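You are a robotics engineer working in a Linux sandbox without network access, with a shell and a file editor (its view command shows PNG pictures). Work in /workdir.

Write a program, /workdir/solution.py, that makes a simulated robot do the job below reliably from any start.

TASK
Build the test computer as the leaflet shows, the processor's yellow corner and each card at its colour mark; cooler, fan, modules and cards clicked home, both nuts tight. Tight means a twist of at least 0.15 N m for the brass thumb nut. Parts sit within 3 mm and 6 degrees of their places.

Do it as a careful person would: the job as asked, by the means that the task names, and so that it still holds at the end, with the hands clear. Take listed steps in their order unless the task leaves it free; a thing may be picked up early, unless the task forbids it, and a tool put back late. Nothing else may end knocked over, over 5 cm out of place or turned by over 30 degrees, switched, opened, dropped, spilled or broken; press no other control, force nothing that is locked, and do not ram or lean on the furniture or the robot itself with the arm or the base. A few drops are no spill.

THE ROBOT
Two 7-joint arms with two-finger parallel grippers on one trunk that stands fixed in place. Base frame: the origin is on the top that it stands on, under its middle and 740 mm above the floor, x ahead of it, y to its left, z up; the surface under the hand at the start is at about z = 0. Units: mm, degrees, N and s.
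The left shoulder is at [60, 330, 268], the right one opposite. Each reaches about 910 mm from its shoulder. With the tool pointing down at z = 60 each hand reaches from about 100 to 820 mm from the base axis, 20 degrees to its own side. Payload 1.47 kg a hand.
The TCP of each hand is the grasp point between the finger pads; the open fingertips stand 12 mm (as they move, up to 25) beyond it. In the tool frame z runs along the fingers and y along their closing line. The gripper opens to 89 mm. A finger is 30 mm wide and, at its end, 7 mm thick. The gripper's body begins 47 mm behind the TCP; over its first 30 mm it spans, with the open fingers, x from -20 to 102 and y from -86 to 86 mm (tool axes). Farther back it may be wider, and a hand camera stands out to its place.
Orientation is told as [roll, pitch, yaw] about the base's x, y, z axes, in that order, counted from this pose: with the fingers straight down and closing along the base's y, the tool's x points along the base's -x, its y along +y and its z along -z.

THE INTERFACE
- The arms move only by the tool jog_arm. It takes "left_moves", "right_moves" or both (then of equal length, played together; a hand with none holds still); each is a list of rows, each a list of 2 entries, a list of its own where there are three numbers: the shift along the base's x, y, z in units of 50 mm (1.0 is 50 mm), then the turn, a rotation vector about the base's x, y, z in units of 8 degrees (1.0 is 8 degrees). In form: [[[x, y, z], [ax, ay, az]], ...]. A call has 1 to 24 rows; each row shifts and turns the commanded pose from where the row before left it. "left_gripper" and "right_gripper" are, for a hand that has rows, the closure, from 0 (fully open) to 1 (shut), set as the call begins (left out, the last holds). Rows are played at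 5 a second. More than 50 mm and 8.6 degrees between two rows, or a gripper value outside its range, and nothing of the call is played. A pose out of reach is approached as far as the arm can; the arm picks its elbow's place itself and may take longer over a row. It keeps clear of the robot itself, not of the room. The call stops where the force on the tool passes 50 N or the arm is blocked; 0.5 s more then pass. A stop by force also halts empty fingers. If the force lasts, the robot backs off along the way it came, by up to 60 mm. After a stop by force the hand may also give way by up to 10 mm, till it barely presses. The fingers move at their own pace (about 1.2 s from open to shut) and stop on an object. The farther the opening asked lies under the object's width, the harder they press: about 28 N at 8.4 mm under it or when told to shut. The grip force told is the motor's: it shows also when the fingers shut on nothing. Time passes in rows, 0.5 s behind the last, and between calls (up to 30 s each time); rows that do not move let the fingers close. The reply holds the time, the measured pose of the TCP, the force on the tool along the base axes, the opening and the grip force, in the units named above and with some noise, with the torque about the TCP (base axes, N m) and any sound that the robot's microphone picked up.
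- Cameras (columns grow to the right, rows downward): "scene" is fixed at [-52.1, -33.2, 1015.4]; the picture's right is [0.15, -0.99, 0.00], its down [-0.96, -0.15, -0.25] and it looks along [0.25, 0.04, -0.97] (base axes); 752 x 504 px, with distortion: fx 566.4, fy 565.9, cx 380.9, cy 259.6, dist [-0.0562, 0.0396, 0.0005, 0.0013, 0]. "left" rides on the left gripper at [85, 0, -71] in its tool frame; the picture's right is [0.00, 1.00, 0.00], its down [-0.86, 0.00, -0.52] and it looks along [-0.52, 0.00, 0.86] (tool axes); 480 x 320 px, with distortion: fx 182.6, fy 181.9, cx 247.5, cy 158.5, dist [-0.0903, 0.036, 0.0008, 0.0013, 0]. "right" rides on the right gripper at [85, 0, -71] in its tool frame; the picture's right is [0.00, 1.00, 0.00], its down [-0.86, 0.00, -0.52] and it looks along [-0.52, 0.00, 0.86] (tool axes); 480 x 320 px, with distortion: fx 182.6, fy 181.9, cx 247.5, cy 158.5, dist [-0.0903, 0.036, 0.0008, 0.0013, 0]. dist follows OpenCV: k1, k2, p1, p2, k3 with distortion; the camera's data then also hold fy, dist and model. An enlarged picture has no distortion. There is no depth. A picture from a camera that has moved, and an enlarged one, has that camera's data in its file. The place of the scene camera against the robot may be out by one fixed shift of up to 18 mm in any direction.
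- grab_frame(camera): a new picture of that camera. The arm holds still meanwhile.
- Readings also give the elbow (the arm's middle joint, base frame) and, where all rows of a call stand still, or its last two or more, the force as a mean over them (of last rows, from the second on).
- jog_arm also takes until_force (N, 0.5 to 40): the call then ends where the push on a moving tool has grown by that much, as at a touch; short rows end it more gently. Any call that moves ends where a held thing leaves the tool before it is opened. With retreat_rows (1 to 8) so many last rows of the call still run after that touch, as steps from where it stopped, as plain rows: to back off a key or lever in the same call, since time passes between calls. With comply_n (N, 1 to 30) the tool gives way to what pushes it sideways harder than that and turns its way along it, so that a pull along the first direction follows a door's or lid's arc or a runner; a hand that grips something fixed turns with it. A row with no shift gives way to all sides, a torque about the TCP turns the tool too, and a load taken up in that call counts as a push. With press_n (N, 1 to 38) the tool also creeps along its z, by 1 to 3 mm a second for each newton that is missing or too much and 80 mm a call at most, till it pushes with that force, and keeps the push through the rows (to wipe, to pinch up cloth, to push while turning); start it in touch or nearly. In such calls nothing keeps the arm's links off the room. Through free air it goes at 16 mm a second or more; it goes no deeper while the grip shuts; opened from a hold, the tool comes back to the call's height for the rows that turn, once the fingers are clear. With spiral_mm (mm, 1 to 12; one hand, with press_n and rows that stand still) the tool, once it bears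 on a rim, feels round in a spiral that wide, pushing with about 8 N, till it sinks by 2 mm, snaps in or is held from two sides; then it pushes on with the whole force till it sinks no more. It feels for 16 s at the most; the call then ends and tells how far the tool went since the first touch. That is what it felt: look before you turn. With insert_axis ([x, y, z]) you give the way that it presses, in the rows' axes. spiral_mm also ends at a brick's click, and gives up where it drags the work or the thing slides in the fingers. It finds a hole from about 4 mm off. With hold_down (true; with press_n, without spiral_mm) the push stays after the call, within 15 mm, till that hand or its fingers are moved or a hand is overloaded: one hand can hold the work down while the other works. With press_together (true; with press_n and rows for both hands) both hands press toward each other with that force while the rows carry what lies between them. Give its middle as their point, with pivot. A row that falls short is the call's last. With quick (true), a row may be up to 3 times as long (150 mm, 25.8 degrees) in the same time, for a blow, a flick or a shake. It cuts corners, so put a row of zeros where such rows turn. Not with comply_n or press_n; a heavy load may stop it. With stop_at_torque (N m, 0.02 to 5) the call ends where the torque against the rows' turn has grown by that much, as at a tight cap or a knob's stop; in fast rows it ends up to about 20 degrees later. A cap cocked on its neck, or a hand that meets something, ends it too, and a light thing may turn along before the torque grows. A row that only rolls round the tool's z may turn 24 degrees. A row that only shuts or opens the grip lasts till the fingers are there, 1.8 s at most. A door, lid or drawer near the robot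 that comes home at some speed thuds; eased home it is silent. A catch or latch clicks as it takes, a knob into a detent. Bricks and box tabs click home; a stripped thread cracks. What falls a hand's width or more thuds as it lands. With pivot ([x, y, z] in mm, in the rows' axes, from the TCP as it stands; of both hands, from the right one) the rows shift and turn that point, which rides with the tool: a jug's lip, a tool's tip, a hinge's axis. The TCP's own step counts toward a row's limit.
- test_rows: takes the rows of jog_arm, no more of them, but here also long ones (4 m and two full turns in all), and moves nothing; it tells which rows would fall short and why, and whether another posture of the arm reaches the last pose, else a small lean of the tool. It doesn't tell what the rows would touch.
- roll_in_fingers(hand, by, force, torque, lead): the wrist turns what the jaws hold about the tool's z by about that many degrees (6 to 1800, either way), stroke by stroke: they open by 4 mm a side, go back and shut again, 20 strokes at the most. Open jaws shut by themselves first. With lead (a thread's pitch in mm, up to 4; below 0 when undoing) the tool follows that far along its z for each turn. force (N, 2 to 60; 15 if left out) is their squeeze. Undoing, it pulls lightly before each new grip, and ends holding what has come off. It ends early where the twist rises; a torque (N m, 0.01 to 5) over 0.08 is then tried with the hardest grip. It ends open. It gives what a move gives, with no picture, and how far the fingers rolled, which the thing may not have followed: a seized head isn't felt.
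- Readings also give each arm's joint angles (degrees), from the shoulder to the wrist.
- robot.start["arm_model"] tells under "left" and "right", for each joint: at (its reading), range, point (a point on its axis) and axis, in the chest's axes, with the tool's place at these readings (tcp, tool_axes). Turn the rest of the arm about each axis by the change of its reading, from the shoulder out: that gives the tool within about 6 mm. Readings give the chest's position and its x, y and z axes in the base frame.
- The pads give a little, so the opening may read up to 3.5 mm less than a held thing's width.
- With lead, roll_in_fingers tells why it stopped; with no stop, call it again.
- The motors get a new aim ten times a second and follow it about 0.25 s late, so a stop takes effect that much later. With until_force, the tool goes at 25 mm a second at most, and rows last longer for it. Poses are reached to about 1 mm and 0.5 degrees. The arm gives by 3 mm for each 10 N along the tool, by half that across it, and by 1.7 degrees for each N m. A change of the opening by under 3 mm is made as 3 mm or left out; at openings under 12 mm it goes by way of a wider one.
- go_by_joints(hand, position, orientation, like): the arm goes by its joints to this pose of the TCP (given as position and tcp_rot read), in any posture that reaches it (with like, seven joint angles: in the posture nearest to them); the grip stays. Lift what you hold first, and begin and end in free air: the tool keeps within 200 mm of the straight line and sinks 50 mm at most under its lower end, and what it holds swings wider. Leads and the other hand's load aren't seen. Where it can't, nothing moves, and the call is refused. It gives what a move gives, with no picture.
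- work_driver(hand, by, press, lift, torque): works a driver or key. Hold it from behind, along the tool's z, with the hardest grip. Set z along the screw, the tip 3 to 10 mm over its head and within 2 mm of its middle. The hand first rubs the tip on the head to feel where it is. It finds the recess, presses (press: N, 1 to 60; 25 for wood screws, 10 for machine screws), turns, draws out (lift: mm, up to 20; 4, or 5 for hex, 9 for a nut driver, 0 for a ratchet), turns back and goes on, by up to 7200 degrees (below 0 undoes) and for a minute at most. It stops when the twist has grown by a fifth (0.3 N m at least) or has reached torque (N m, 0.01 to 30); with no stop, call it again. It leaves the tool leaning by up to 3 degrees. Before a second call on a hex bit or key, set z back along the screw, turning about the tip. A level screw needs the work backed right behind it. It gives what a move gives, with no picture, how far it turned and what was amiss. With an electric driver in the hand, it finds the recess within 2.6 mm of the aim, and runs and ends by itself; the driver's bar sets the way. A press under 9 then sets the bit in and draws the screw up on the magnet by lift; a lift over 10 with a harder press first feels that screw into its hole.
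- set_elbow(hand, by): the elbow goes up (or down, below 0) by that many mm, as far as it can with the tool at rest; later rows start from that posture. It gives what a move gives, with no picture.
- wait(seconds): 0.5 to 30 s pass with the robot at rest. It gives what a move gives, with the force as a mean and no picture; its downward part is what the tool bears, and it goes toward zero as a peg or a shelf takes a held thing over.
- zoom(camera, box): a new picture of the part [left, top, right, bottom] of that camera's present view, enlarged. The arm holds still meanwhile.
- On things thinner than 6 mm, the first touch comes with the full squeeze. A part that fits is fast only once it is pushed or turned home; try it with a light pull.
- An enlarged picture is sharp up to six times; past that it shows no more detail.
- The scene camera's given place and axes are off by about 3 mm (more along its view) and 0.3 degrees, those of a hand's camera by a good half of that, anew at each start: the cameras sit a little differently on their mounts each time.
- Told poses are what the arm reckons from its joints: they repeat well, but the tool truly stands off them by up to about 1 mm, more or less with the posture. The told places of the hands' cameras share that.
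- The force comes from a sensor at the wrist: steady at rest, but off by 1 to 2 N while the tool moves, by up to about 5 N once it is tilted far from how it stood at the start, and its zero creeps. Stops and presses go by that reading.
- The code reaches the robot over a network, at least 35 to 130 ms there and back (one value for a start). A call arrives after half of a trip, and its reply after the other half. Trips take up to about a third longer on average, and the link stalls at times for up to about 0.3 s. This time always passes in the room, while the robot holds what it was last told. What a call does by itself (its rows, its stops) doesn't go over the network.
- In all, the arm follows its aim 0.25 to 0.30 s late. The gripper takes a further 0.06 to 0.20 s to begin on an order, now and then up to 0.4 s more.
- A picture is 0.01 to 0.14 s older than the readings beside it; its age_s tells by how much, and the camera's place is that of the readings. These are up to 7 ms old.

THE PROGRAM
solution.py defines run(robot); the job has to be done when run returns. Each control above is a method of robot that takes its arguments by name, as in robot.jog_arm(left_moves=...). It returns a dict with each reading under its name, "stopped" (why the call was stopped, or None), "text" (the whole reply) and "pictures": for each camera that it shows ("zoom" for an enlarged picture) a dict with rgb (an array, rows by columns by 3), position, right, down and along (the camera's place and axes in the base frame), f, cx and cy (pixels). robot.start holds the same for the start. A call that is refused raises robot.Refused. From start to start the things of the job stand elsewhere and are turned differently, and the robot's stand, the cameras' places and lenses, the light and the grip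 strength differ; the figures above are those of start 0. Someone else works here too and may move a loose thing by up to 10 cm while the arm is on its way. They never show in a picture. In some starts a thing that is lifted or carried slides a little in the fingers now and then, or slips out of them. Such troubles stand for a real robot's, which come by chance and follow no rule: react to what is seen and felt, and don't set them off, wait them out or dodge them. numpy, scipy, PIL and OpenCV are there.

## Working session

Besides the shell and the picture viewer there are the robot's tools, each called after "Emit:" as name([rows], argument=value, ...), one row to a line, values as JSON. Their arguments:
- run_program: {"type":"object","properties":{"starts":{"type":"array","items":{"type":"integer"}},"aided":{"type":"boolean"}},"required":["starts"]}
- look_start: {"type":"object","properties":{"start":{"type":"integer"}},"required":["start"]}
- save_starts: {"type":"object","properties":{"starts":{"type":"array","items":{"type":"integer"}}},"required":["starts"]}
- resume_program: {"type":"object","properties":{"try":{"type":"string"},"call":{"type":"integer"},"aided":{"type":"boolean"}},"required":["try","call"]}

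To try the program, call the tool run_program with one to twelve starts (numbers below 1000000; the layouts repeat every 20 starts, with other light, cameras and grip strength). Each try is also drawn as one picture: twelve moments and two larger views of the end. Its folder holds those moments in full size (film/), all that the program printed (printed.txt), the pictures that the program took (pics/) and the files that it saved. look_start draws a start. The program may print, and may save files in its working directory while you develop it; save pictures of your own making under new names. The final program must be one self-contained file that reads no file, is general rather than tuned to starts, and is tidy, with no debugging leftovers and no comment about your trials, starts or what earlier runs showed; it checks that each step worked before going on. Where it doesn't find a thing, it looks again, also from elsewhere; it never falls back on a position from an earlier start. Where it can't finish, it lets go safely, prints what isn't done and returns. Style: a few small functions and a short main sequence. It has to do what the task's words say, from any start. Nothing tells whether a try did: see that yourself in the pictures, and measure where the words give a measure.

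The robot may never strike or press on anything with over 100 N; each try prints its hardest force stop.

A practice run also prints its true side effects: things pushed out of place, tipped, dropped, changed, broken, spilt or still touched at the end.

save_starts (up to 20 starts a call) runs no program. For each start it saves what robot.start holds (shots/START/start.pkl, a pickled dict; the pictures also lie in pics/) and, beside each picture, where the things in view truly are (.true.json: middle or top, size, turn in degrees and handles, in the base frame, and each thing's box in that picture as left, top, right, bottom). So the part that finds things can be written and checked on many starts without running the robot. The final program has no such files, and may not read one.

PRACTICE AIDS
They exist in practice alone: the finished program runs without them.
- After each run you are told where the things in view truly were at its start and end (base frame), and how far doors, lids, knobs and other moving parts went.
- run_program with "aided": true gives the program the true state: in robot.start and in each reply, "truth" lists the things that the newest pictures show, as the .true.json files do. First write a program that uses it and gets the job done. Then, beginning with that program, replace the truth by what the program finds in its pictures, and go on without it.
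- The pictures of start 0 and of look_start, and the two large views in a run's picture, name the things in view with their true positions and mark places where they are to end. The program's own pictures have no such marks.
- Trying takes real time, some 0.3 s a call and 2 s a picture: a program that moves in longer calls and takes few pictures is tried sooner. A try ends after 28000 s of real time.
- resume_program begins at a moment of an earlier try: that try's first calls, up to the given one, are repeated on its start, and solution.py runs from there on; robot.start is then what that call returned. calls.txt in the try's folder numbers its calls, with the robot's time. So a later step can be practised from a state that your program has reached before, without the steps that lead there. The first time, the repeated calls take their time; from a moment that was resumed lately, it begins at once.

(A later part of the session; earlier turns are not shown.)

```bash
cd /workdir && cat src/a_geometry.py src/b_shapes.py
```

```text
"""Builds the test computer in the leaflet's order. Lengths are in mm, angles in degrees."""
import itertools
from collections import namedtuple
from dataclasses import dataclass

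import cv2
import numpy as np
from scipy.ndimage import gaussian_filter1d
from scipy.spatial.transform import Rotation


class Trouble(Exception):
    """A step did not work."""


# ---------------------------------------------------------------- geometry

def frame(place=(0, 0, 0), turn=(0, 0, 0)):
    """A 4x4 pose from a position and a rotation vector."""
    pose = np.eye(4)
    pose[:3, :3] = Rotation.from_rotvec(np.array(turn, float), degrees=True).as_matrix()
    pose[:3, 3] = place
    return pose


def upright(x, y, z, yaw=0):
    return frame((x, y, z), (0, 0, yaw))


def raised(pose, height):
    return frame((0, 0, height)) @ pose


def backed(tool, distance):
    """The tool drawn back, as nearly upward as the plane of its pads allows."""
    return frame(distance * unit(UP - tool[2, 1] * tool[:3, 1])) @ tool


def apply(pose, points):
    return np.asarray(points, float) @ pose[:3, :3].T + pose[:3, 3]


def turn_between(first, second):
    return Rotation.from_matrix(second[:3, :3] @ first[:3, :3].T).as_rotvec(degrees=True)


def yaw_of(pose):
    return np.degrees(np.arctan2(pose[1, 0], pose[0, 0]))


def tilt_of(pose):
    return np.degrees(np.arccos(np.clip(pose[2, 2], -1, 1)))


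def unit(vectors):
    return vectors / np.maximum(np.linalg.norm(vectors, axis=-1, keepdims=True), 1e-9)


def box(x, y, z):
    """A box from its three spans, as a row of middle and half sizes."""
    spans = np.array([x, y, z], float)
    return np.r_[spans.mean(1), np.abs(spans[:, 1] - spans[:, 0]) / 2]


def skin(boxes, step):
    """Points spread over the faces of boxes."""
    points = []
    for row in boxes:
        axes = [np.linspace(-1, 1, int(np.ceil(2 * half / step)) + 1) for half in row[3:]]
        grid = np.stack(np.meshgrid(*axes), -1).reshape(-1, 3)
        points.append(row[:3] + row[3:] * grid[np.abs(grid).max(1) == 1])
    return np.concatenate(points)


def distance_to(solids, points):
    """Signed distance from each point to the nearest of solids, a list of (pose, boxes)."""
    nearest = np.full(points.shape[:-1], 1e3)
    for pose, boxes in solids:
        out = np.abs(apply(inv(pose), points)[..., None, :] - boxes[:, :3]) - boxes[:, 3:]
        distance = np.linalg.norm(np.maximum(out, 0), axis=-1) + np.minimum(out.max(-1), 0)
        nearest = np.minimum(nearest, distance.min(-1))
    return nearest


def near(solids, point, reach):
    """Those boxes of the solids that come within reach of the point."""
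    kept = [(pose, boxes[(np.abs(apply(inv(pose), point) - boxes[:, :3]) - boxes[:, 3:]).max(1) < reach])
            for pose, boxes in solids]
    return [solid for solid in kept if len(solid[1])]


def hidden_by(solids, eye, points):
    """Which points the solids hide from an eye."""
    hidden = np.zeros(len(points), bool)
    for pose, boxes in solids:
        origin = apply(inv(pose), eye) - boxes[:, :3]
        ray = (points - eye) @ pose[:3, :3]
        ray = np.where(np.abs(ray) < 1e-9, 1e-9, ray)[:, None]
        half = np.maximum(boxes[:, 3:] - 0.3, 0.05)
        ends = np.stack([(-half - origin) / ray, (half - origin) / ray])
        enter, leave = ends.min(0).max(-1), ends.max(0).min(-1)
        hidden |= ((enter < leave) & (enter < 1) & (enter > 0)).any(1)
    return hidden


inv = np.linalg.inv
UP, DOWN = np.array([0., 0, 1]), frame(turn=(0, 180, 0))    # a direction, and the tool's pose as it points down


# ---------------------------------------------------------------- shapes

NO_FACE = np.zeros(3)


def edge(start, end, faces=(UP, NO_FACE), sign=0, pitch=3):
    """Samples of an edge: point, direction, the faces to its left and right, and +1 if the left one is brighter.

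    An edge counts where just one of its two faces is turned to the camera, so one with a single face is a marking.
    """
    start, end = np.array(start, float), np.array(end, float)
    count = max(round(np.linalg.norm(end - start) / pitch), 2)
    return np.array([[*point, *unit(end - start), *faces[0], *faces[1], sign]
                     for point in np.linspace(start, end, count + 2)[1:-1]])


def rectangle(x, y, half_x, half_y):
    return np.array([(-1, -1), (1, -1), (1, 1), (-1, 1)]) * (half_x, half_y) + (x, y)


def circle(x, y, radius, sides=12):
    angles = np.arange(sides) * 2 * np.pi / sides
    return np.c_[np.cos(angles), np.sin(angles)] * radius * (1 + 4.4 / sides ** 2) + (x, y)


def marking(corners, z, sign, pitch=3):
    """The border of a flat patch that is brighter (+1) or darker (-1) than what is round it."""
    return np.concatenate([edge((*a, z), (*b, z), sign=sign, pitch=pitch)
                           for a, b in zip(corners, np.roll(corners, -1, 0))])


def brows(corners, z, pitch=3):
    """The edges where the top of an upright prism meets its visible, darker sides."""
    return np.concatenate([edge((*a, z), (*b, z), (np.cross(unit(np.r_[b - a, 0]), UP), NO_FACE), 1, pitch)
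                           for a, b in zip(corners, np.roll(corners, -1, 0))])


def outline(corners, low, high, sign=0, pitch=3, foot=True):
    """The silhouette of an upright prism; without foot, only that of its top."""
    following = np.roll(corners, -1, 0)
    sides = np.cross(unit(np.c_[following - corners, np.zeros(len(corners))]), UP)
    edges = []
    for k, (a, b) in enumerate(zip(corners, following)):
        edges.append(edge((*a, high), (*b, high), (UP, sides[k]), sign, pitch))
        if foot:
            edges.append(edge((*a, low), (*b, low), (sides[k], -UP), sign, pitch))
            edges.append(edge((*a, low), (*a, high), (sides[k - 1], sides[k]), sign, pitch))
    return np.concatenate(edges)


def turned(edges, pose):
    return np.c_[apply(pose, edges[:, :3]), (edges[:, 3:12].reshape(-1, 3) @ pose[:3, :3].T).reshape(-1, 9), edges[:, 12]]


def underside(corners, z, sign=0):
    """A marking that shows from below."""
    return turned(marking(corners * (1, -1), -z, sign), frame(turn=(180, 0, 0)))


def block(x, y, half_x, half_y, low, high):
    return box((x - half_x, x + half_x), (y - half_y, y + half_y), (low, high))


class Shape:
    def __init__(self, boxes, edges):
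        self.boxes, self.edges = np.array(boxes), np.concatenate(edges)
        self.skin = skin(self.boxes, 8)
        self.hull = np.r_[self.skin, self.edges[:, :3]]
        self.middle = (self.skin.min(0) + self.skin.max(0)) / 2
        self.radius = np.linalg.norm(self.skin - self.middle, axis=1).max()


SOCKET, REGULATOR_SLOT = (55.8, 25.25), (121.95, 25.25)
MEMORY_SLOTS = (69.85, -61.9), (69.85, -85.95)
CARD_SLOTS = (-95.4, 15.25), (-54.72, 15.25), (-14.05, 15.25)
CARD_SEATS = [(x, 20.75, 90.5) for x, _ in CARD_SLOTS]
POSTS = (20.3, 25.25), (91.3, 25.25)
STUDS = (-120.6, 90.7), (23.5, 90.7)
MARKS = [rectangle(x, -39.85, 11.15, 8.13) for x, _ in CARD_SLOTS]

CHASSIS = Shape(
    [block(0, 0, 142, 105, 0, 8), block(0, -10, 138, 90, 8, 15), block(*SOCKET, 22.9, 22.9, 15, 24),
     block(*REGULATOR_SLOT, 4.3, 33.7, 15, 24.2), block(-48.5, 91.2, 79.4, 6.9, 90, 96.7)]
    + [block(*slot, 55.75, 4.2, 15, 23.1) for slot in MEMORY_SLOTS]
    + [block(x, 15.25, 4.65, 44, 15, 29) for x in np.linspace(-95.4, -14.05, 5)]
    + [block(*post, 5.5, 5.5, 15, 28.2) for post in POSTS]
    + [block(*stud, half, half, 8, top) for stud in STUDS for half, top in ((7, 98.5), (2.2, 118))],
    [marking(mark, 14.92, 1, 4) for mark in MARKS]
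    + [marking(rectangle(-45.3, -91.8, 22.1, 3.6), 14.92, 1, 5),
       marking(np.array([(19.8, -10.7), (36.2, -10.7), (19.8, 5.7)]), 14.92, 1),
       marking(rectangle(*SOCKET, 18.05, 18.05), 24, -1, 4),
       outline(rectangle(-92.5, -69.9, 13.45, 13.45), 15, 16.3, 0, 6, False),
       outline(rectangle(0, -10, 138, 90), 8, 15, 0, 12, False), outline(rectangle(0, 0, 142, 105), 0, 7.7, 0, 12),
       outline(rectangle(*REGULATOR_SLOT, 4.3, 33.7), 15, 24.25, 0, 4, False),
       outline(rectangle(-48.5, 91.2, 79.4, 6.9), 90, 96.7, 0, 6, False)]
    + [outline(circle(*stud, 2.95), 107, 116, 0, 1.5) for stud in STUDS]
    + [outline(rectangle(*slot, 55.75, 4.17), 15, 23.1, 0, 5, False) for slot in MEMORY_SLOTS]
    + [outline(rectangle(*slot, 4.65, 44.05), 15, 29, 1, 5, False) for slot in CARD_SLOTS])


def tray(depth, rests):
    """A holder with its back wall and its rests, each given by middle, half sizes and height."""
    rests = [(0, depth - 2.7, 95, 1.7, 28)] + rests
    return Shape([block(0, 0, 95, depth, 0, 10)] + [block(*rest[:4], 10, rest[4]) for rest in rests],
                 [outline(rectangle(0, 0, 95, depth), 0, 10, 0, 6), outline(rectangle(*rests[0][:4]), 10, 28, 0, 8, False)]
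                 + [brows(rectangle(*rest[:4]), rest[4], 5) for rest in rests])


CHIP_HOLDER = tray(110, [(-60, -10, 17, 17, 20), (-45, 62, 22, 22, 21), (12, -10, 15, 15, 14), (70, 58, 3.9, 34, 17.5),
                         (-35, -66, 55.5, 3.9, 16), (-35, -98, 55.5, 3.9, 16)])
CARD_HOLDER = tray(100, [(x, -14, 4.8, 44.4, 21.6) for x in (-75, -30, 15)] + [(70, y, 13, 4, 19) for y in (-48, 42)])

PROCESSOR = Shape(
    [block(0, 0, 22.5, 22.5, 0, 2.6), block(0, 0, 13.7, 13.7, 2.6, 4.6)],
    [outline(np.array([(-22.5, -15.6), (-15.6, -22.5), (22.5, -22.5), (22.5, 22.5), (-22.5, 22.5)]), 0, 2.6, 0, 3, False),
     underside(rectangle(0, 0, 22.5, 22.5), 0),
     marking(rectangle(0, 0, 13.7, 13.7), 4.6, 1, 2.5), edge((-6.4, -22.5, 2.6), (-22.5, -6.4, 2.6), sign=1, pitch=1.5)])
COOLER = Shape(
    [block(0, 0, 25.8, 26, 0, 5), block(0, 0, 41, 6, 0, 5)] + [block(x, 0, 0.78, 26, 5, 30) for x in range(-25, 26, 5)]
    + [block(x, 0, 2.4, 2.4, -9, 8.3) for x in (-35.5, 35.5)]
    + [block(*pin, 1, 1, 30, 37) for pin in rectangle(0, 0, 20, 20)],
    [outline(rectangle(x, 0, 0.78, 26), 5, 30, 0, 8, False) for x in range(-25, 26, 5)]
    + [outline(rectangle(0, 0, 25.8, 26), 0, 30), outline(rectangle(0, 0, 41, 6), 0, 5)]
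    + [outline(circle(x, 0, 3.5, 8), 5, 8.3, 0, 3, False) for x in (-35.5, 35.5)])
FAN = Shape(
    [block(0, 0, 25, 25, 0, 12)],
    [outline(np.array([(-22, -25), (22, -25), (25, -22), (25, 22), (22, 25), (-22, 25), (-25, 22), (-25, -22)]),
             0, 12, -1), marking(circle(0, 0, 9.55, 20), 12.2, 1)])


def board(half, height, tongue, foot, boxes, edges=()):
    """A circuit board that runs along y and hangs from its top edge, with a tongue between two y."""
    first, last = tongue
    corners = np.array([(half, 0), (-half, 0), (-half, -height), (first, -height), (first, -foot), (last, -foot),
                        (last, -height), (half, -height)])
    return Shape([block(0, 0, 0.8, half, -height, 0), box((-0.8, 0.8), tongue, (-foot, -height)), *boxes],
                 [turned(outline(corners, -0.8, 0.8, 0, 2), frame(turn=np.full(3, 120 / 3 ** 0.5))), *edges])


REGULATOR = board(33, 37, (-30, 30), 42, [block(-4.5, 0, 4, 30, -34, -17)])
MEMORY = board(54, 26, (-52, 52), 31, [block(0, 0, 1.8, 50, -24, -12)])
CARD = board(60, 62, (-45.5, 34.5), 70,
             [block(5, 0, 4, 58, -60, -20), block(6.7, 60.7, 9, 0.5, -62, 6.5), block(6.7, 66.3, 9, 6, 5.5, 6.5)],
             [marking(rectangle(6.7, 66.3, 9, 6), 6.5, 0, 2)])
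BAR = Shape(
    [block(0, 0, 81, 7, 0, 8)],
    [outline(rectangle(0, 0, 81, 7), 0, 8, 0, 4)] + [marking(circle(x, 0, 3.75, 10), 8, 0) for x in (-72, 72)])
NUT = Shape(
    [block(0, 0, 10.4, 6, 5, 15), block(0, 0, 6, 10.4, 5, 15), block(0, 0, 4, 4, 0, 5)],
    [outline(circle(0, 0, 11.8, 24), 5, 14.6), outline(circle(0, 0, 6, 12), 0, 5), marking(circle(0, 0, 3.25), 15, -1),
     underside(circle(0, 0, 3.25), 0, -1)])
```

```bash
cd /workdir && cat src/c_arm.py src/d_vision.py
```

```text
# ---------------------------------------------------------------- the robot's shape and reach

def fingertip(gap):
    """How far the fingertips stand beyond the TCP at this opening."""
    return np.sqrt(55 ** 2 - (gap / 2 - 9) ** 2) - 29.8


def hand_boxes(gap):
    tip, boxes = fingertip(gap), []
    for side in (-1, 1):
        for half_x, inner, outer, low, high in ((16, 0, 7, 0, 41), (9, 7, 14, 9, 50), (16, 0, 22, 41, 72),
                                                (7, 22, 36, 52, 85), (7, 36, 50, 61, 95)):
            boxes.append(box((-half_x, half_x), side * (gap / 2 + np.array([inner, outer])), (tip - low, tip - high)))
    return np.array(boxes + [box((-27, 27), (-52, 52), (-47, -150)), box((-52, -27), (-18, 18), (-78, -130)),
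                             box((70, 106), (-14, 14), (-62, -100)), box((27, 70), (-7, 7), (-90, -125))])


def finger_edges(side, gap=88.8):
    """The silhouette of an open finger as the hand's own camera sees it."""
    pad, tip = side * gap / 2, fingertip(gap)
    lines = (((16, pad + 7.4 * side, tip - 4), (16, pad + 7.4 * side, tip - 17)),
             ((15, pad + 3 * side, tip - 1), (15, pad + 6 * side, tip - 1)),
             ((-10, pad, tip - 1.6), (10, pad, tip - 1.6)), ((-14, pad, tip - 22), (-14, pad, tip - 6)))
    return np.concatenate([edge(*line, ((1, 0, 0), NO_FACE), side, 1) for line in lines])


FINGERS = Shape([block(0, 0, 1, 1, -1, 1)], [finger_edges(-1), finger_edges(1)])
# The back of a finger that holds a board, as it is seen from the tool's +y or -y.
FINGER_BACKS = Shape([block(0, 0, 1, 1, -1, 1)], [
    edge((x0, 7.8 * side, z0), (x1, 7.8 * side, z1), ((0, side, 0), NO_FACE), 0, 1) for side in (-1, 1)
    for x0, z0, x1, z1 in ((-16, -12, -16, 21), (-12, 25.3, 12, 25.3), (16, 21, 16, -12))])


def rod(link, start, end, radius, count=2):
    return [(link, *point, radius) for point in np.linspace(start, end, count)]


# Balls (link, x, y, z, radius) that fill the right arm as it points straight up; the left is its mirror image.
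ARM_BALLS = np.array(
    rod(0, (0, 0, 40), (0, 0, 200), 50, 4) + rod(0, (0, -5, 268), (0, 20, 268), 52)
    + rod(1, (0, 80, 268), (0, 70, 370), 55) + rod(1, (0, 30, 410), (0, 0, 470), 50)
    + rod(2, (10, 0, 510), (52, 0, 561), 50) + rod(3, (52, -70, 561), (-15, -70, 575), 56)
    + rod(3, (-25, -45, 640), (-25, 0, 730), 52, 3) + rod(4, (-25, 20, 810), (-25, 55, 900), 42)
    + rod(5, (-25, 0, 903), (-101, 0, 903), 46) + rod(5, (-101, 0, 950), (-101, 0, 1000), 44)
    + rod(6, (-101, -22, 1060), (-101, 22, 1060), 40) + rod(6, (-189, 0, 1069), (-150, 0, 1042), 22)
    + rod(6, (-101, -45, 1105), (-101, 45, 1105), 28, 3) + rod(6, (-101, -15, 1155), (-101, 15, 1155), 22))
POLE_BALLS = np.array(rod(0, (2, 0, 120), (-70, 0, 450), 20, 12) + rod(0, (-70, 0, 480), (-120, 0, 900), 45, 8))
STAND = (np.eye(4), np.array([box((-112, 75), (-27, 27), (82, 106)), block(0, 0, 42, 42, 0, 82),
                              block(0, 0, 62, 35, 0, 10)]))
COLUMNS = [(upright(60, y, 0, yaw), np.array([block(0, 0, 60, 25, 0, 12), block(0, 0, 48, 20, 0, 300)]))
           for y in (-330, 330) for yaw in (0, 45, 90, 135)]
WALL_Y = -505


def ball_gaps(first, first_radii, second, second_radii):
    apart = np.linalg.norm(first[..., :, None, :] - second[..., None, :, :], axis=-1)
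    return (apart - first_radii[:, None] - second_radii).min((-1, -2))


class Chain:
    """The kinematics of one arm, for many postures at once."""

    def __init__(self, start, side):
        model = start['arm_model'][side]
        self.mirror = 1 if side == 'right' else -1
        self.rest, self.limits = np.array(model['at']), np.array(model['range'])
        self.axes = unit(np.array(model['axis']))
        self.points = np.array(model['point']) + start['chest position']
        self.tcp = frame(np.array(model['tcp']) + start['chest position'])
        self.tcp[:3, :3] = np.array(model['tool_axes']).T
        self.owner, self.radii = ARM_BALLS[:, 0].astype(int), ARM_BALLS[:, 4]
        straight = ARM_BALLS[:, 1:4] * (1, self.mirror, 1) + (*self.points[0, :2], 0)
        back = inv(self.links(np.zeros((1, 7)))[0])
        self.centres = np.array([(*apply(back[link], point), 1) for link, point in zip(self.owner, straight)])

    def links(self, joints):
        turns = (joints - self.rest)[..., None] * self.axes
        spins = Rotation.from_rotvec(turns.reshape(-1, 3), degrees=True).as_matrix().reshape(-1, 7, 3, 3)
        links = np.tile(np.eye(4), (len(joints), 7, 1, 1))
        links[..., :3, :3] = spins
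        links[..., :3, 3] = self.points - np.einsum('nkij,kj->nki', spins, self.points)
        for k in range(1, 7):
            links[:, k] = links[:, k - 1] @ links[:, k]
        return links

    def tools(self, joints):
        return self.links(joints)[:, 6] @ self.tcp

    def balls(self, joints):
        return np.einsum('nkij,kj->nki', self.links(joints)[:, self.owner, :3], self.centres)

    def solve(self, goal, joints, rounds=30):
        """Takes each posture the shortest way to the goal; tells which got there."""
        joints = joints.copy()
        for _ in range(rounds):
            links = self.links(joints)
            tools = links[:, 6] @ self.tcp
            turn = Rotation.from_matrix(goal[:3, :3] @ tools[:, :3, :3].transpose(0, 2, 1)).as_rotvec()
            error = np.c_[(goal[:3, 3] - tools[:, :3, 3]) / 300, turn]
            axes = np.einsum('nkij,kj->nki', links[..., :3, :3], self.axes)
            points = np.einsum('nkij,kj->nki', links[..., :3, :3], self.points) + links[..., :3, 3]
            slopes = np.concatenate([np.cross(axes, tools[:, None, :3, 3] - points) / 300, axes], -1)
            square = slopes.transpose(0, 2, 1) @ slopes + 3e-4 * np.eye(6)
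            step = np.degrees(slopes @ np.linalg.solve(square, error[..., None]))[..., 0]
            joints += step * 25 / np.maximum(np.abs(step).max(1, keepdims=True), 25)
        return joints, np.abs(error).max(1) < 2e-3

    def postures(self, goal):
        """Elbow-up postures at the goal."""
        out = goal[:2, 3] - self.points[0, :2]
        bearing = np.degrees(np.arctan2(out[1], out[0]))
        seeds = []
        for swivel, lean in itertools.product(range(-75, 76, 15), (-30, 20)):
            spin = self.mirror * (bearing - yaw_of(goal @ DOWN))
            seeds.append([self.mirror * bearing - swivel, lean, swivel, 120, 0, 65, spin % 360 - 180])
        joints, reached = self.solve(goal, np.array(seeds, float))
        joints[:, 4::2] = (joints[:, 4::2] + 180) % 360 - 180
        return joints[reached & (np.abs(joints[:, 2]) < 100) & (joints[:, 5] > 15)]

    def slack(self, joints):
        """Degrees left before any joint's end."""
        return np.minimum(joints - self.limits[:, 0], self.limits[:, 1] - joints).min(1)

    def own_clearance(self, balls):
        """How far the arm keeps from itself and from the camera's pole."""
        low, high, hand = self.owner <= 1, self.owner >= 4, self.owner == 6
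        middle = (self.owner == 2) | (self.owner == 3)
        return np.min([ball_gaps(balls[:, high], self.radii[high], balls[:, low], self.radii[low]),
                       ball_gaps(balls[:, hand], self.radii[hand], balls[:, middle], self.radii[middle]),
                       ball_gaps(balls, self.radii, POLE_BALLS[:, 1:4], POLE_BALLS[:, 4])], 0)


# ---------------------------------------------------------------- seeing

class View:
    """An enlarged picture with its camera, and the hand that hides part of it."""

    def __init__(self, picture, camera, hand):
        self.rgb = picture['rgb'].astype(np.float32)
        self.f, self.centre = picture['f'], np.array([picture['cx'], picture['cy']])
        self.camera, self.eye, self.hand = camera, camera[:3, 3], hand

    def move(self, change):
        self.camera = change @ self.camera
        self.eye = self.camera[:3, 3]

    def project(self, points):
        local = (points - self.eye) @ self.camera[:3, :3]
        return local[..., :2] / np.maximum(local[..., 2:], 1) * self.f + self.centre

    def ground(self, spots, height):
        """Where the rays through these spots of the picture come down to this height."""
        rays = (spots - self.centre) / self.f @ self.camera[:3, :2].T + self.camera[:3, 2]
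        return self.eye + rays * (height - self.eye[2]) / np.minimum(rays[..., 2:], -0.01)

    def cover(self, solids, margin):
        """A mask of the solids in the picture, grown by so many pixels."""
        mask = np.zeros(self.rgb.shape[:2], np.uint8)
        for pose, boxes in solids:
            for row in boxes:
                corners = apply(pose, skin([row], 1e4))
                if ((corners - self.eye) @ self.camera[:3, 2]).min() > 20:
                    cv2.fillConvexPoly(mask, cv2.convexHull(np.rint(self.project(corners)).astype(np.int32)), 1)
        grow = cv2.dilate if margin > 0 else cv2.erode
        return grow(mask, np.ones((3, 3)), iterations=abs(margin)) > 0

    def colours(self, points):
        u, v = np.rint(self.project(points)).astype(int).clip(0, np.array(self.rgb.shape[1::-1]) - 1).T
        return self.rgb[v, u]

    def shows(self, points, solids):
        spots = self.project(points)
        shown = ((spots > 3) & (spots < np.array(self.rgb.shape[1::-1]) - 4)).all(1)
        shown[shown] = ~hidden_by(solids + self.hand, self.eye, points[shown])
        return shown

    def edges(self, shape, pose, solids):
        """The shape's edges that show here: their points, their normals in the picture, and their signs."""
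        points = apply(pose, shape.edges[:, :3])
        sight = unit(apply(inv(pose), self.eye) - shape.edges[:, :3])
        left, right = ((shape.edges[:, k:k + 3] * sight).sum(1) > 1e-6 for k in (6, 9))
        keep = (left != right) & (np.abs((shape.edges[:, 3:6] * sight).sum(1)) < 0.97)
        keep[keep] = self.shows(points[keep], solids + [(pose, shape.boxes)])
        rows, points = shape.edges[keep], points[keep]
        along = unit(self.project(points + rows[:, 3:6] @ pose[:3, :3].T * 0.1) - self.project(points))
        return rows[:, :3], along[:, ::-1] * (1, -1), rows[:, 12] * np.where(left[keep], 1, -1)

    def nearest_edges(self, spots, normals, signs, reach):
        """For each spot, how far along its normal the picture has a matching edge, and whether it has one."""
        steps = np.arange(-np.ceil(reach) - 3, np.ceil(reach) + 3.1, 0.5)
        sideways = normals[:, None, None, ::-1] * (1, -1) * np.arange(-2, 3)[:, None]
        grid = (spots[:, None, None] + normals[:, None, None] * steps[:, None, None] + sideways).astype(np.float32)
        strips = cv2.remap(self.rgb, grid.reshape(len(spots), -1, 2), None, cv2.INTER_LINEAR,
                           borderMode=cv2.BORDER_REPLICATE).reshape(*grid.shape[:3], 3)
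        slopes = 2 * gaussian_filter1d(strips, 1.5, axis=1, order=1)
        slope = slopes.mean(2)
        strength = np.linalg.norm(slope, axis=2) * (slope.sum(2) * signs[:, None] >= 0)
        ragged = np.linalg.norm(slopes.std(2), axis=2)
        peaks = (strength >= np.roll(strength, 1, 1)) & (strength > np.roll(strength, -1, 1))
        peaks &= (np.abs(steps) <= reach + 0.25) & (strength > FAINT) & (strength > 2 * ragged)
        best = (peaks * np.sqrt(strength) * np.exp(-(steps / reach) ** 2)).argmax(1).clip(1, len(steps) - 2)
        rows = np.arange(len(spots))
        before, at, after = (strength[rows, best + k] for k in (-1, 0, 1))
        return steps[best] + 0.25 * (before - after) / np.minimum(before - 2 * at + after, -1e-6), peaks[rows, best]


FAINT = 3.0
SURE = 0.4    # the share of a thing's edges that must show where it is taken to be
Match = namedtuple('Match', 'pose share merit')
TURNS = np.concatenate([(Rotation.from_euler('z', yaw, degrees=True) * Rotation.create_group('O')).as_matrix()
                        for yaw in range(0, 90, 9)] + [Rotation.random(2500, random_state=0).as_matrix()])


def edge_maps(rgb):
    """Four layers that tell, whatever the contrast, which way the picture's edges run and which side is brighter."""
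    smooth = cv2.GaussianBlur(rgb, (0, 0), 0.7)
    gx, gy = cv2.Sobel(smooth, -1, 1, 0) / 8, cv2.Sobel(smooth, -1, 0, 1) / 8
    xx, xy, yy = (gx * gx).sum(2), (gx * gy).sum(2), (gy * gy).sum(2)
    scale = 2 * cv2.GaussianBlur(xx + yy, (0, 0), 1.6) + FAINT ** 2
    root = np.sqrt(3 * scale)
    return np.dstack([(xx - yy) / scale, 2 * xy / scale, gx.sum(2) / root, gy.sum(2) / root])


def edge_weights(normals, signs):
    """What each of those layers should hold at edges with these normals."""
    x, y = normals.T
    return np.c_[np.c_[x * x - y * y, 2 * x * y] * (signs == 0)[:, None], normals * signs[:, None]].astype(np.float32)


def placed(poses, points):
    return points @ poses[:, :3, :3].transpose(0, 2, 1) + poses[:, None, :3, 3]


class Guess:
    """A pose and how far it may be out: shifts along and turns about the axes of a pivot."""

    def __init__(self, pose, pivot, doubt):
        self.pose, self.pivot, self.doubt = pose, pivot, np.array(doubt, float)

    def changed(self, changes):
        moves = np.tile(np.eye(4), (len(changes), 1, 1))
        moves[:, :3, :3] = Rotation.from_rotvec(changes[:, 3:], degrees=True).as_matrix()
        moves[:, :3, 3] = changes[:, :3]
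        return self.pivot @ moves @ (inv(self.pivot) @ self.pose)


def search(shape, views, guess, solids):
    """The change of the guess that lays the shape's edges best on the pictures' edges."""
    random, doubt, cues = np.random.default_rng(0), guess.doubt, []
    for view in views:
        points, normals, signs = view.edges(shape, guess.pose, solids)
        some = random.permutation(len(points))[:160]
        pixels = view.f / np.linalg.norm(apply(guess.pose, shape.middle) - view.eye)
        cues.append((view, edge_maps(view.rgb), points[some], edge_weights(normals, signs)[some], pixels))
    leaders, count = np.zeros((1, 6)), max(sum(len(cue[2]) for cue in cues), 1)
    for spread in (1, 0.45, 0.2, 0.1, 0.05):
        changes = np.r_[leaders, random.choice(leaders, 2500) + random.normal(size=(2500, 6)) * doubt * spread]
        poses, scores = guess.changed(changes), np.zeros(len(changes))
        for view, maps, points, weights, pixels in cues:
            blur = max(0.5, 0.2 * spread * doubt[:3].max() * pixels)
            u, v = np.rint(view.project(placed(poses, points))).astype(int).T
            layers = cv2.GaussianBlur(maps, (0, 0), blur)[v.clip(0, len(maps) - 1), u.clip(0, maps.shape[1] - 1)]
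            scores += np.einsum('pnk,pk->n', layers, weights) * np.hypot(1, blur / 1.3) / count
        order = np.argsort(0.008 * ((changes / doubt) ** 2).sum(1) - scores)
        leaders = changes[order[:round(10 + 50 * spread)]]
    return leaders[0]


def polish(shape, views, guess, solids, change):
    """Draws the shape's edges onto the nearest ones in the pictures; tells what it found."""
    stiffness = guess.doubt ** -2
    for reach in (3, 2, 1.5, 1.5):
        poses = guess.changed(change + np.r_[np.zeros((1, 6)), 0.01 * np.eye(6)])
        slopes, misses, count = np.zeros((0, 6)), np.zeros(0), 0
        for view in views:
            points, normals, signs = view.edges(shape, poses[0], solids)
            if len(points):
                spots = view.project(placed(poses, points))
                miss, found = view.nearest_edges(spots[0], normals, signs, reach)
                slopes = np.r_[slopes, ((spots[1:] - spots[0]) * normals).sum(2).T[found] / 0.01]
                misses, count = np.r_[misses, miss[found]], count + len(points)
        step = np.zeros(6)
        for _ in range(5):
            weighted = slopes.T / (1 + ((misses - slopes @ step) / (0.3 * reach)) ** 2) / (1 + count / 40)
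            step = np.linalg.solve(weighted @ slopes + np.diag(stiffness), weighted @ misses - stiffness * change)
        change = change + step
    found = (np.abs(misses - slopes @ step) < 1).sum()
    return Match(guess.changed(change[None])[0], found / max(count, 25), found - SURE * count)


def fit(shape, views, guess, solids):
    starts = np.zeros(6), search(shape, views, guess, solids)
    return max((polish(shape, views, guess, solids, start) for start in starts), key=lambda match: match.share)


def likely_poses(shape, view, place, reach):
    """For standing, leaning, lying and overturned, the poses within reach of the place that suit the picture best."""
    pixels = view.f / np.linalg.norm(place - view.eye)
    shrink = max(shape.radius * pixels / 16, 1)
    maps = cv2.GaussianBlur(edge_maps(cv2.GaussianBlur(view.rgb, (0, 0), shrink / 3)), (0, 0), 0.8 * shrink)
    steps = np.arange(-reach * pixels, reach * pixels, 1.5 * shrink)
    shifts = np.stack(np.meshgrid(steps, steps), -1).reshape(-1, 2)
    edges, found = np.random.default_rng(0).permutation(shape.edges)[:300], []
    for turn in TURNS:
        sight = unit((view.eye - place) @ turn + shape.middle - edges[:, :3])
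        left, right = ((edges[:, k:k + 3] * sight).sum(1) > 1e-6 for k in (6, 9))
        rows, left = edges[left != right], left[left != right]
        points = (rows[:, :3] - shape.middle) @ turn.T + place
        spots = view.project(points)
        normals = unit(view.project(points + rows[:, 3:6] @ turn.T * 0.1) - spots)[:, ::-1] * (1, -1)
        grid = (spots + shifts[:, None]).astype(np.float32)
        layers = cv2.remap(maps, grid, None, cv2.INTER_NEAREST).reshape(len(shifts), -1)
        scores = layers @ edge_weights(normals, rows[:, 12] * np.where(left, 1, -1)).ravel() / np.sqrt(len(rows) + 10)
        found.append((scores.max(), scores.argmax(), turn))
    found.sort(key=lambda entry: -entry[0])
    for low, high in itertools.pairwise((0, 5, 30, 75, 105, 175, 181)):
        for _, shift, turn in [entry for entry in found if low <= tilt_of(entry[2]) < high][:4]:
            pose = frame(view.ground(view.project(place) + shifts[shift], place[2]) - turn @ shape.middle)
            pose[:3, :3] = turn
            yield pose
```

```bash
cd /workdir && cat src/e_motion.py src/f_room.py
```

```text
# ---------------------------------------------------------------- moving

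CEILING = 128    # nothing on the table but the leaflet reaches this height
OPEN = 89
TOO_TIGHT = -4   # the least margin that an arm can work with
TABLE = (np.eye(4), box((-300, 900), (-900, 900), (-100, 0))[None])
LOW_AIR = (np.eye(4), box((-300, 900), (-900, 900), (-100, CEILING))[None])
STILL = [[0, 0, 0], [0, 0, 0]]


def camera_of(picture):
    camera = frame(picture['position'])
    camera[:3, :3] = np.c_[picture['right'], picture['down'], picture['along']]
    return camera


def above(tool, part=None, place=None):
    """The tool's pose at the height where it, and a part at this place in it, hang clear of everything."""
    points = np.r_[skin(hand_boxes(18), 200), apply(place, part.shape.skin) if part else np.zeros((0, 3))]
    return raised(tool, CEILING + 15 - apply(tool, points)[:, 2].min())


class Arm:
    def __init__(self, robot, side, room):
        self.robot, self.side, self.room = robot, side, room
        self.chain, self.sounds = Chain(robot.start, side), ''
        self.read(robot.start)
        self.pose[:3, :3] = self.chain.tcp[:3, :3]
        self.aim, self.lens = self.pose, robot.start['pictures'][side]
        self.told_mount = self.mount = inv(self.pose) @ camera_of(self.lens)

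    def read(self, reply):
        self.reply, self.gap = reply, reply[self.side + '_finger_gap']
        self.sounds += ''.join(line for line in reply['text'].splitlines() if line.startswith('heard'))
        self.joints = np.array(reply[self.side + '_joint angles'])
        self.force = np.array(reply[self.side + '_contact_force'])
        turn = Rotation.from_euler('xyz', reply[self.side + '_tcp_rot'], degrees=True)
        self.pose = frame(reply[self.side + '_position'], turn.as_rotvec(degrees=True)) @ DOWN

    def call(self, control, **arguments):
        self.read(getattr(self.robot, control)(**arguments))
        return self.reply['stopped']

    def play(self, rows, gap=None, **options):
        if gap is not None:
            options[self.side + '_gripper'] = float(np.clip(1 - gap / OPEN, 0, 1))
        return self.call('jog_arm', **{self.side + '_moves': rows}, **options)

    def jog(self, goal, pace=30, **options):
        """Goes straight to the goal, pace mm to a row; tells why it stopped, if it did."""
        shift, turn = goal[:3, 3] - self.aim[:3, 3], turn_between(self.aim, goal)
        count = int(np.clip(max(np.linalg.norm(shift) / pace, np.linalg.norm(turn) / 6) + 1, 1, 22))
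        stopped = self.play([[list(shift / count / 50), list(turn / count / 8)]] * count + [STILL] * 2, **options)
        self.aim = self.pose if stopped else goal
        return stopped

    def glide(self, goal, pace=30, within=1.2, **options):
        """Goes straight to the goal, and corrects till the hand is within so many mm of it."""
        for _ in range(5):
            if self.jog(goal, pace, **options):
                raise Trouble(f'the {self.side} hand met something')
            miss = np.linalg.norm(self.pose[:3, 3] - goal[:3, 3])
            if miss < within and np.linalg.norm(turn_between(self.pose, goal)) < 0.5:
                return
            self.aim = self.pose
        if miss > within + 1.5:
            raise Trouble(f'the {self.side} hand was held up')

    def spin(self, centre, angle, pace, sink=0, **options):
        """Sets the grip if asked, then turns about an upright axis, pace degrees to a row, sinking by so many mm."""
        count = int(np.ceil(abs(angle) / pace))
        rows = [STILL] * 3 + [[[0, 0, -sink / count / 50], [0, 0, angle / count / 8]]] * count + [STILL] * 2
        stopped = self.play(rows, pivot=list(centre - self.aim[:3, 3]), **options)
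        self.aim = self.pose if stopped else upright(*(centre - sink * UP), angle) @ frame(-centre) @ self.aim
        return stopped

    def rise(self):
        """Goes straight up, gently at first, till the fingers and what they hold are clear of everything."""
        top = above(self.aim, self.load(), self.load() and self.load().place)
        if top[2, 3] > self.aim[2, 3] + 5:
            self.jog(backed(self.aim, min(20, top[2, 3] - self.aim[2, 3])), 6)
            self.glide(frame(self.aim[:3, 3] * (1, 1, 0) - top[:3, 3] * (1, 1, 0)) @ top, within=3)

    def grip(self, gap):
        self.play([STILL] * int(4 + abs(gap - self.gap) / 12), gap)

    def bear_down(self, force, floor, rock=0):
        """Pushes down, ever harder up to this force, till a click is heard or the hand is at the floor.

        The hand rocks by so many mm along its x. The push slants toward the shoulder, since the loaded arm bends
        away from it, and gives way to what pushes it sideways. It ends early if the hand skids. The push stays.
        """
        start, unloaded, push = self.pose[:3, 3], self.force, np.zeros(3)
        inward = unit((self.chain.points[0] - start) * (1, 1, 0))
        swing = np.diff(np.sin(np.linspace(0, 2 * np.pi, 9)))[:, None] * rock * unit(self.pose[:3, 0] * (1, 1, 0))
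        while push[2] < force and self.pose[2, 3] > floor and not self.clicked():
            shift = 3 * (0.4 * inward - UP) + 0.35 * push * (1, 1, 0)
            stopped = self.play([[list(row / 50), [0, 0, 0]] for row in shift / 8 + swing] + [STILL] * 2)
            self.aim, push = self.pose if stopped else frame(shift) @ self.aim, self.force - unloaded
            if stopped or np.linalg.norm((self.pose[:3, 3] - start)[:2]) > 4:
                return

    def ease(self):
        """Takes the strain off the hand where it stands."""
        self.jog(self.pose, 3)

    def clicked(self):
        return max(self.sounds.rfind('snap'), self.sounds.rfind('click')) > self.sounds.rfind('pop')

    def load(self):
        return next((thing for thing in self.room.things if thing.base is self), None)

    def margins(self, joints, solids):
        """How much room each posture leaves the arm, in mm beyond what it needs."""
        chain, other = self.chain, self.room.other(self)
        balls, links = chain.balls(joints), (chain.owner > 0) & (chain.owner < 6)
        return np.min([chain.own_clearance(balls) - 15, 3 * (chain.slack(joints) - 4),
                       ball_gaps(balls, chain.radii, other.chain.balls(other.joints[None]), chain.radii) - 15,
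                       (balls[..., 1] - chain.radii).min(1) - WALL_Y,
                       (distance_to(solids, balls[:, links]) - chain.radii[links]).min(1) - 10], 0)

    def posture_for(self, poses):
        """The posture at the first pose from which the hand best goes through the others, and its margin."""
        joints = self.chain.postures(poses[-1])
        margins, solids = np.full(len(joints), 35.), [TABLE, STAND, self.room.leaflet] + self.room.solids()[:1]
        if not len(joints):
            return None, -1e3
        for pose in poses[::-1]:
            joints, reached = self.chain.solve(pose, joints, 10)
            bent = np.minimum(joints[:, 3] - 35, joints[:, 5] - 15)
            margins = np.min([margins, self.margins(joints, solids), 2 * bent, np.where(reached, 35, -1e3)], 0)
        best = (margins - 0.04 * np.abs(joints[:, 2]) - 0.01 * np.abs(joints - self.joints).sum(1)).argmax()
        return joints[best], margins[best]

    def route(self, posture):
        """Postures on the way to this one, between which the joints can turn evenly without touching anything."""
        load, solids = self.load(), [LOW_AIR, self.room.leaflet]
        points = skin(hand_boxes(self.gap), 60)
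        if load:
            points = np.r_[points, apply(load.place, skin(load.shape.boxes, 60))]

        def room_along(*stops):
            path = np.concatenate([np.linspace(a, b, int(np.abs(b - a).max() / 6) + 2) for a, b in zip(stops, stops[1:])])
            room = np.minimum(self.margins(path, solids), distance_to(solids, placed(self.chain.tools(path), points)).min(1))
            return room.min() - min(room[0] - 2, room[-1] - 2, 8)

        if room_along(self.joints, posture) >= 0:
            return [posture]
        random = np.random.default_rng(0)
        for spread in np.linspace(5, 45, 240):
            middle = np.linspace(self.joints, posture, 3 + (spread > 15))[1:-1]
            stops = middle + (0, -0.5 * spread, 0, -0.5 * spread, 0, 0, 0) + random.normal(size=middle.shape) * spread * 0.6
            if self.margins(stops, solids).min() > 8 and room_along(self.joints, *stops, posture) >= 0:
                return [*stops, posture]
        raise Trouble(f'the {self.side} arm has no free way')

    def travel(self, posture, goal):
        """Goes through the free air above the work to this posture, which has the hand at the goal."""
        stops, steps = [self.joints] + self.route(posture), []
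        for a, b in zip(stops, stops[1:]):
            steps.extend(np.linspace(a, b, int((np.abs(b - a) / (60, 40, 60, 40, 60, 40, 150)).max()) + 2)[1:])
        for like, pose in zip(steps, [*self.chain.tools(np.array(steps))[:-1], goal]):
            angles = Rotation.from_matrix((pose @ DOWN)[:3, :3]).as_euler('xyz', degrees=True)
            stopped = self.call('go_by_joints', hand=self.side, position=list(pose[:3, 3]), orientation=list(angles),
                                like=list(like))
            self.aim = self.pose if stopped else pose
            if stopped:
                raise Trouble(f'the {self.side} arm was stopped on its way')

    def go(self, goal):
        posture, margin = self.posture_for([goal])
        if margin < 0:
            raise Trouble(f'the {self.side} arm cannot get there')
        self.travel(posture, goal)

    def park(self):
        place = upright(345, -350 * self.chain.mirror, 500, 180) @ DOWN
        if np.abs(self.aim - place).max() > 1e-6:
            self.go(place)

    def look(self, point, span):
        """An enlarged picture that shows about span mm to either side of the point."""
        x, y, depth = apply(inv(self.pose @ self.mount), point)
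        half = np.clip(self.lens['f'] * span / depth, 27, 159) * np.array([1.5, 1])
        bend = 1 - 0.06 * min((x * x + y * y) / depth ** 2, 1)
        middle = np.array([x, y]) / depth * bend * self.lens['f'] + (self.lens['cx'], self.lens['cy'])
        middle = np.clip(middle, half, (480, 320) - half)
        picture = self.robot.zoom(camera=self.side, box=[*(middle - half), *(middle + half)])['pictures']['zoom']
        self.pose = camera_of(picture) @ inv(self.told_mount)
        return View(picture, self.pose @ self.mount, [(self.pose, hand_boxes(self.gap))])

    def calibrate(self):
        """Finds the camera's true place on the hand from its view of the open fingers."""
        views = [self.look(apply(self.pose, (0, y, 0)), 22) for y in (-47, 47)]
        for view in views:
            view.hand = []
        seen, share, _ = fit(FINGERS, views, Guess(self.pose, self.pose, (2, 2, 2, 0.01, 0.01, 0.01)), [])
        if share > 0.7:
            self.mount = inv(seen) @ self.pose @ self.mount
        return share > 0.7


# ---------------------------------------------------------------- the things of the job

NOWHERE = upright(0, 0, -2000)
STROKE = 120    # how far the wrist turns a nut at a time


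class Thing:
    """A thing with its place on what carries it: another thing, a hand, or None for the room."""

    def __init__(self, name, shape, base=None, place=NOWHERE):
        self.name, self.shape, self.base, self.place = name, shape, base, place

    @property
    def pose(self):
        return self.place if self.base is None else self.base.pose @ self.place

    @property
    def middle(self):
        return apply(self.pose, self.shape.middle)

    @property
    def found(self):
        return self.pose[2, 3] > -1000

    def set(self, pose, base):
        self.base, self.place = base, pose if base is None else inv(base.pose) @ pose


@dataclass
class Kind:
    shape: Shape
    width: float        # between the fingers
    tips: tuple         # heights on the part for the fingertips, the firmest first
    grip_yaws: tuple
    pitch: int          # how far the hand may lean about its closing line
    seat_yaws: tuple    # the turns in which it fits
    entry: float        # from first touching its seat to home
    force: float = 0    # the most that it may take to click home

    def __post_init__(self):
        self.is_board = self.width < 4
        self.opening = self.width + (17 if self.shape is CARD else 10)

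    def grips(self):
        """The tool's poses in which the part can be fitted, each after its worth."""
        for tips, yaw, pitch in itertools.product(self.tips, self.grip_yaws, range(-self.pitch, self.pitch + 1, 10)):
            pads = upright(0, 0, tips + 13 * abs(np.sin(np.radians(pitch))), yaw) @ DOWN @ frame(turn=(0, pitch, 0))
            yield 80 - 0.5 * abs(pitch) - 20 * self.tips.index(tips), pads @ frame((0, 0, -fingertip(self.width)))


KINDS = {'processor': Kind(PROCESSOR, 45, (-2.5, -0.5), (0, 180), 0, (0,), 6),
         'cooler': Kind(COOLER, 52, (3, 12), (0, 180), 20, (0, 180), 9, 30),
         'fan': Kind(FAN, 50, (1.5, 5), (0, 90, 180, 270), 20, (0, 90, 180, 270), 7.5, 30),
         'regulator': Kind(REGULATOR, 1.6, (-16, -9), (90, 270), 30, (0,), 7, 22),
         'memory module': Kind(MEMORY, 3.6, (-22, -17), (90, 270), 30, (-90, 90), 6, 22),
         'card': Kind(CARD, 1.6, (-19, -12), (90, 270), 30, (0,), 9, 22),
         'clamp bar': Kind(BAR, 14, (1,), (0, 180), 20, (0, 180), 19.5),
         'nut': Kind(NUT, 24, (1, 5.5), range(0, 360, 30), 0, range(0, 360, 30), 12)}


class Part(Thing):
    def __init__(self, kind, seat, holder=None, home=NOWHERE):
        super().__init__(kind, KINDS[kind].shape, holder, home)
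        self.kind, self.seat, self.done, self.last_seen = KINDS[kind], seat, False, None

    def lose(self):
        self.last_seen = self.middle if self.found else self.last_seen
        self.set(NOWHERE, None)


class Room:
    def __init__(self, robot):
        self.robot, self.chassis = robot, Thing('chassis', CHASSIS)
        chips, cards = self.holders = Thing('chip holder', CHIP_HOLDER), Thing('card holder', CARD_HOLDER)
        self.parts = [
            Part('processor', (*SOCKET, 24), chips, upright(-60, -10, 20)),
            Part('cooler', (*SOCKET, 28.5), chips, upright(-45, 62, 21)),
            Part('fan', (*SOCKET, 58.3), chips, upright(12, -10, 14)),
            Part('regulator', (*REGULATOR_SLOT, 59), chips, upright(70, 58, 54)),
            *(Part('memory module', (*slot, 48), chips, upright(-35, y, 43.3, -90))
              for slot, y in zip(MEMORY_SLOTS, (-66, -98))),
            *(Part('card', seat, cards, upright(x, -8.5, 84.3)) for seat, x in zip(CARD_SEATS, (-75, -30, 15))),
            Part('clamp bar', (*np.mean(STUDS, 0), 98.5), cards, upright(70, -3, 19, 90)),
            *(Part('nut', (*stud, 106.5)) for stud in STUDS)]
        self.things = [self.chassis, *self.holders, *self.parts]
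        self.arms = [Arm(robot, side, self) for side in ('right', 'left')]
        self.marks, self.before = {}, {}    # the card seat for each colour; each hand's last wide view
        self.put_leaflet(420, 0)

    def put_leaflet(self, front, yaw):
        self.leaflet = upright(front, 0, 0, yaw) @ frame(turn=(0, 26, 0)), box((0, 200), (-330, 420), (0, 300))[None]

    def other(self, arm):
        return self.arms[arm is self.arms[0]]

    def solids(self, *without):
        return [(thing.pose, thing.shape.boxes) for thing in self.things if thing.found and thing not in without]

    def hand_room(self, tool, gap, part):
        """How far a hand that has come down to this pose keeps from everything but the part."""
        boxes, way = hand_boxes(gap), [backed(tool, distance) for distance in (0, 15, 30, 50)]
        points = np.concatenate([apply(pose, skin(boxes, 12)) for pose in way[::2]])
        others = np.concatenate([apply(thing.pose, thing.shape.skin) for thing in self.things if thing is not part])
        others = others[(np.linalg.norm(others - tool[:3, 3], axis=1) < 170) & (others[:, 2] > points[:, 2].min() - 8)]
        solids = near(self.solids(part) + [TABLE, STAND, self.leaflet], tool[:3, 3], 200)
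        return min(distance_to(solids, points).min(), distance_to([(pose, boxes) for pose in way], others).min(initial=99))


def approach(room, arm, part, pose, grip, turns=()):
    """How much room the arm has to hold the part at this pose, and to turn it so; and the posture to come from."""
    tool = pose @ grip
    way = [above(backed(tool, 50), part, inv(grip)), backed(tool, 50), tool]
    posture, margin = arm.posture_for(way + [pose @ upright(0, 0, 0, turn) @ grip for turn in turns])
    if margin > TOO_TIGHT:
        margin = min(margin, 5 + 10 * room.hand_room(tool, part.kind.width + 10, part))
    return margin, posture


def best_seat(room, arm, part, grip):
    """The room that the arm has at the seat, the posture to come from, and the part's pose on the chassis."""
    best = -1e4, None, None
    for yaw in part.kind.seat_yaws:
        seat, turns = upright(*part.seat, yaw), (-STROKE / 2, -STROKE) if part.shape is NUT else ()
        margin, posture = approach(room, arm, part, room.chassis.pose @ seat, grip, turns)
        best = max(best, (margin, posture, seat), key=lambda choice: choice[0])
        if margin > 30:
            break
    return best
```

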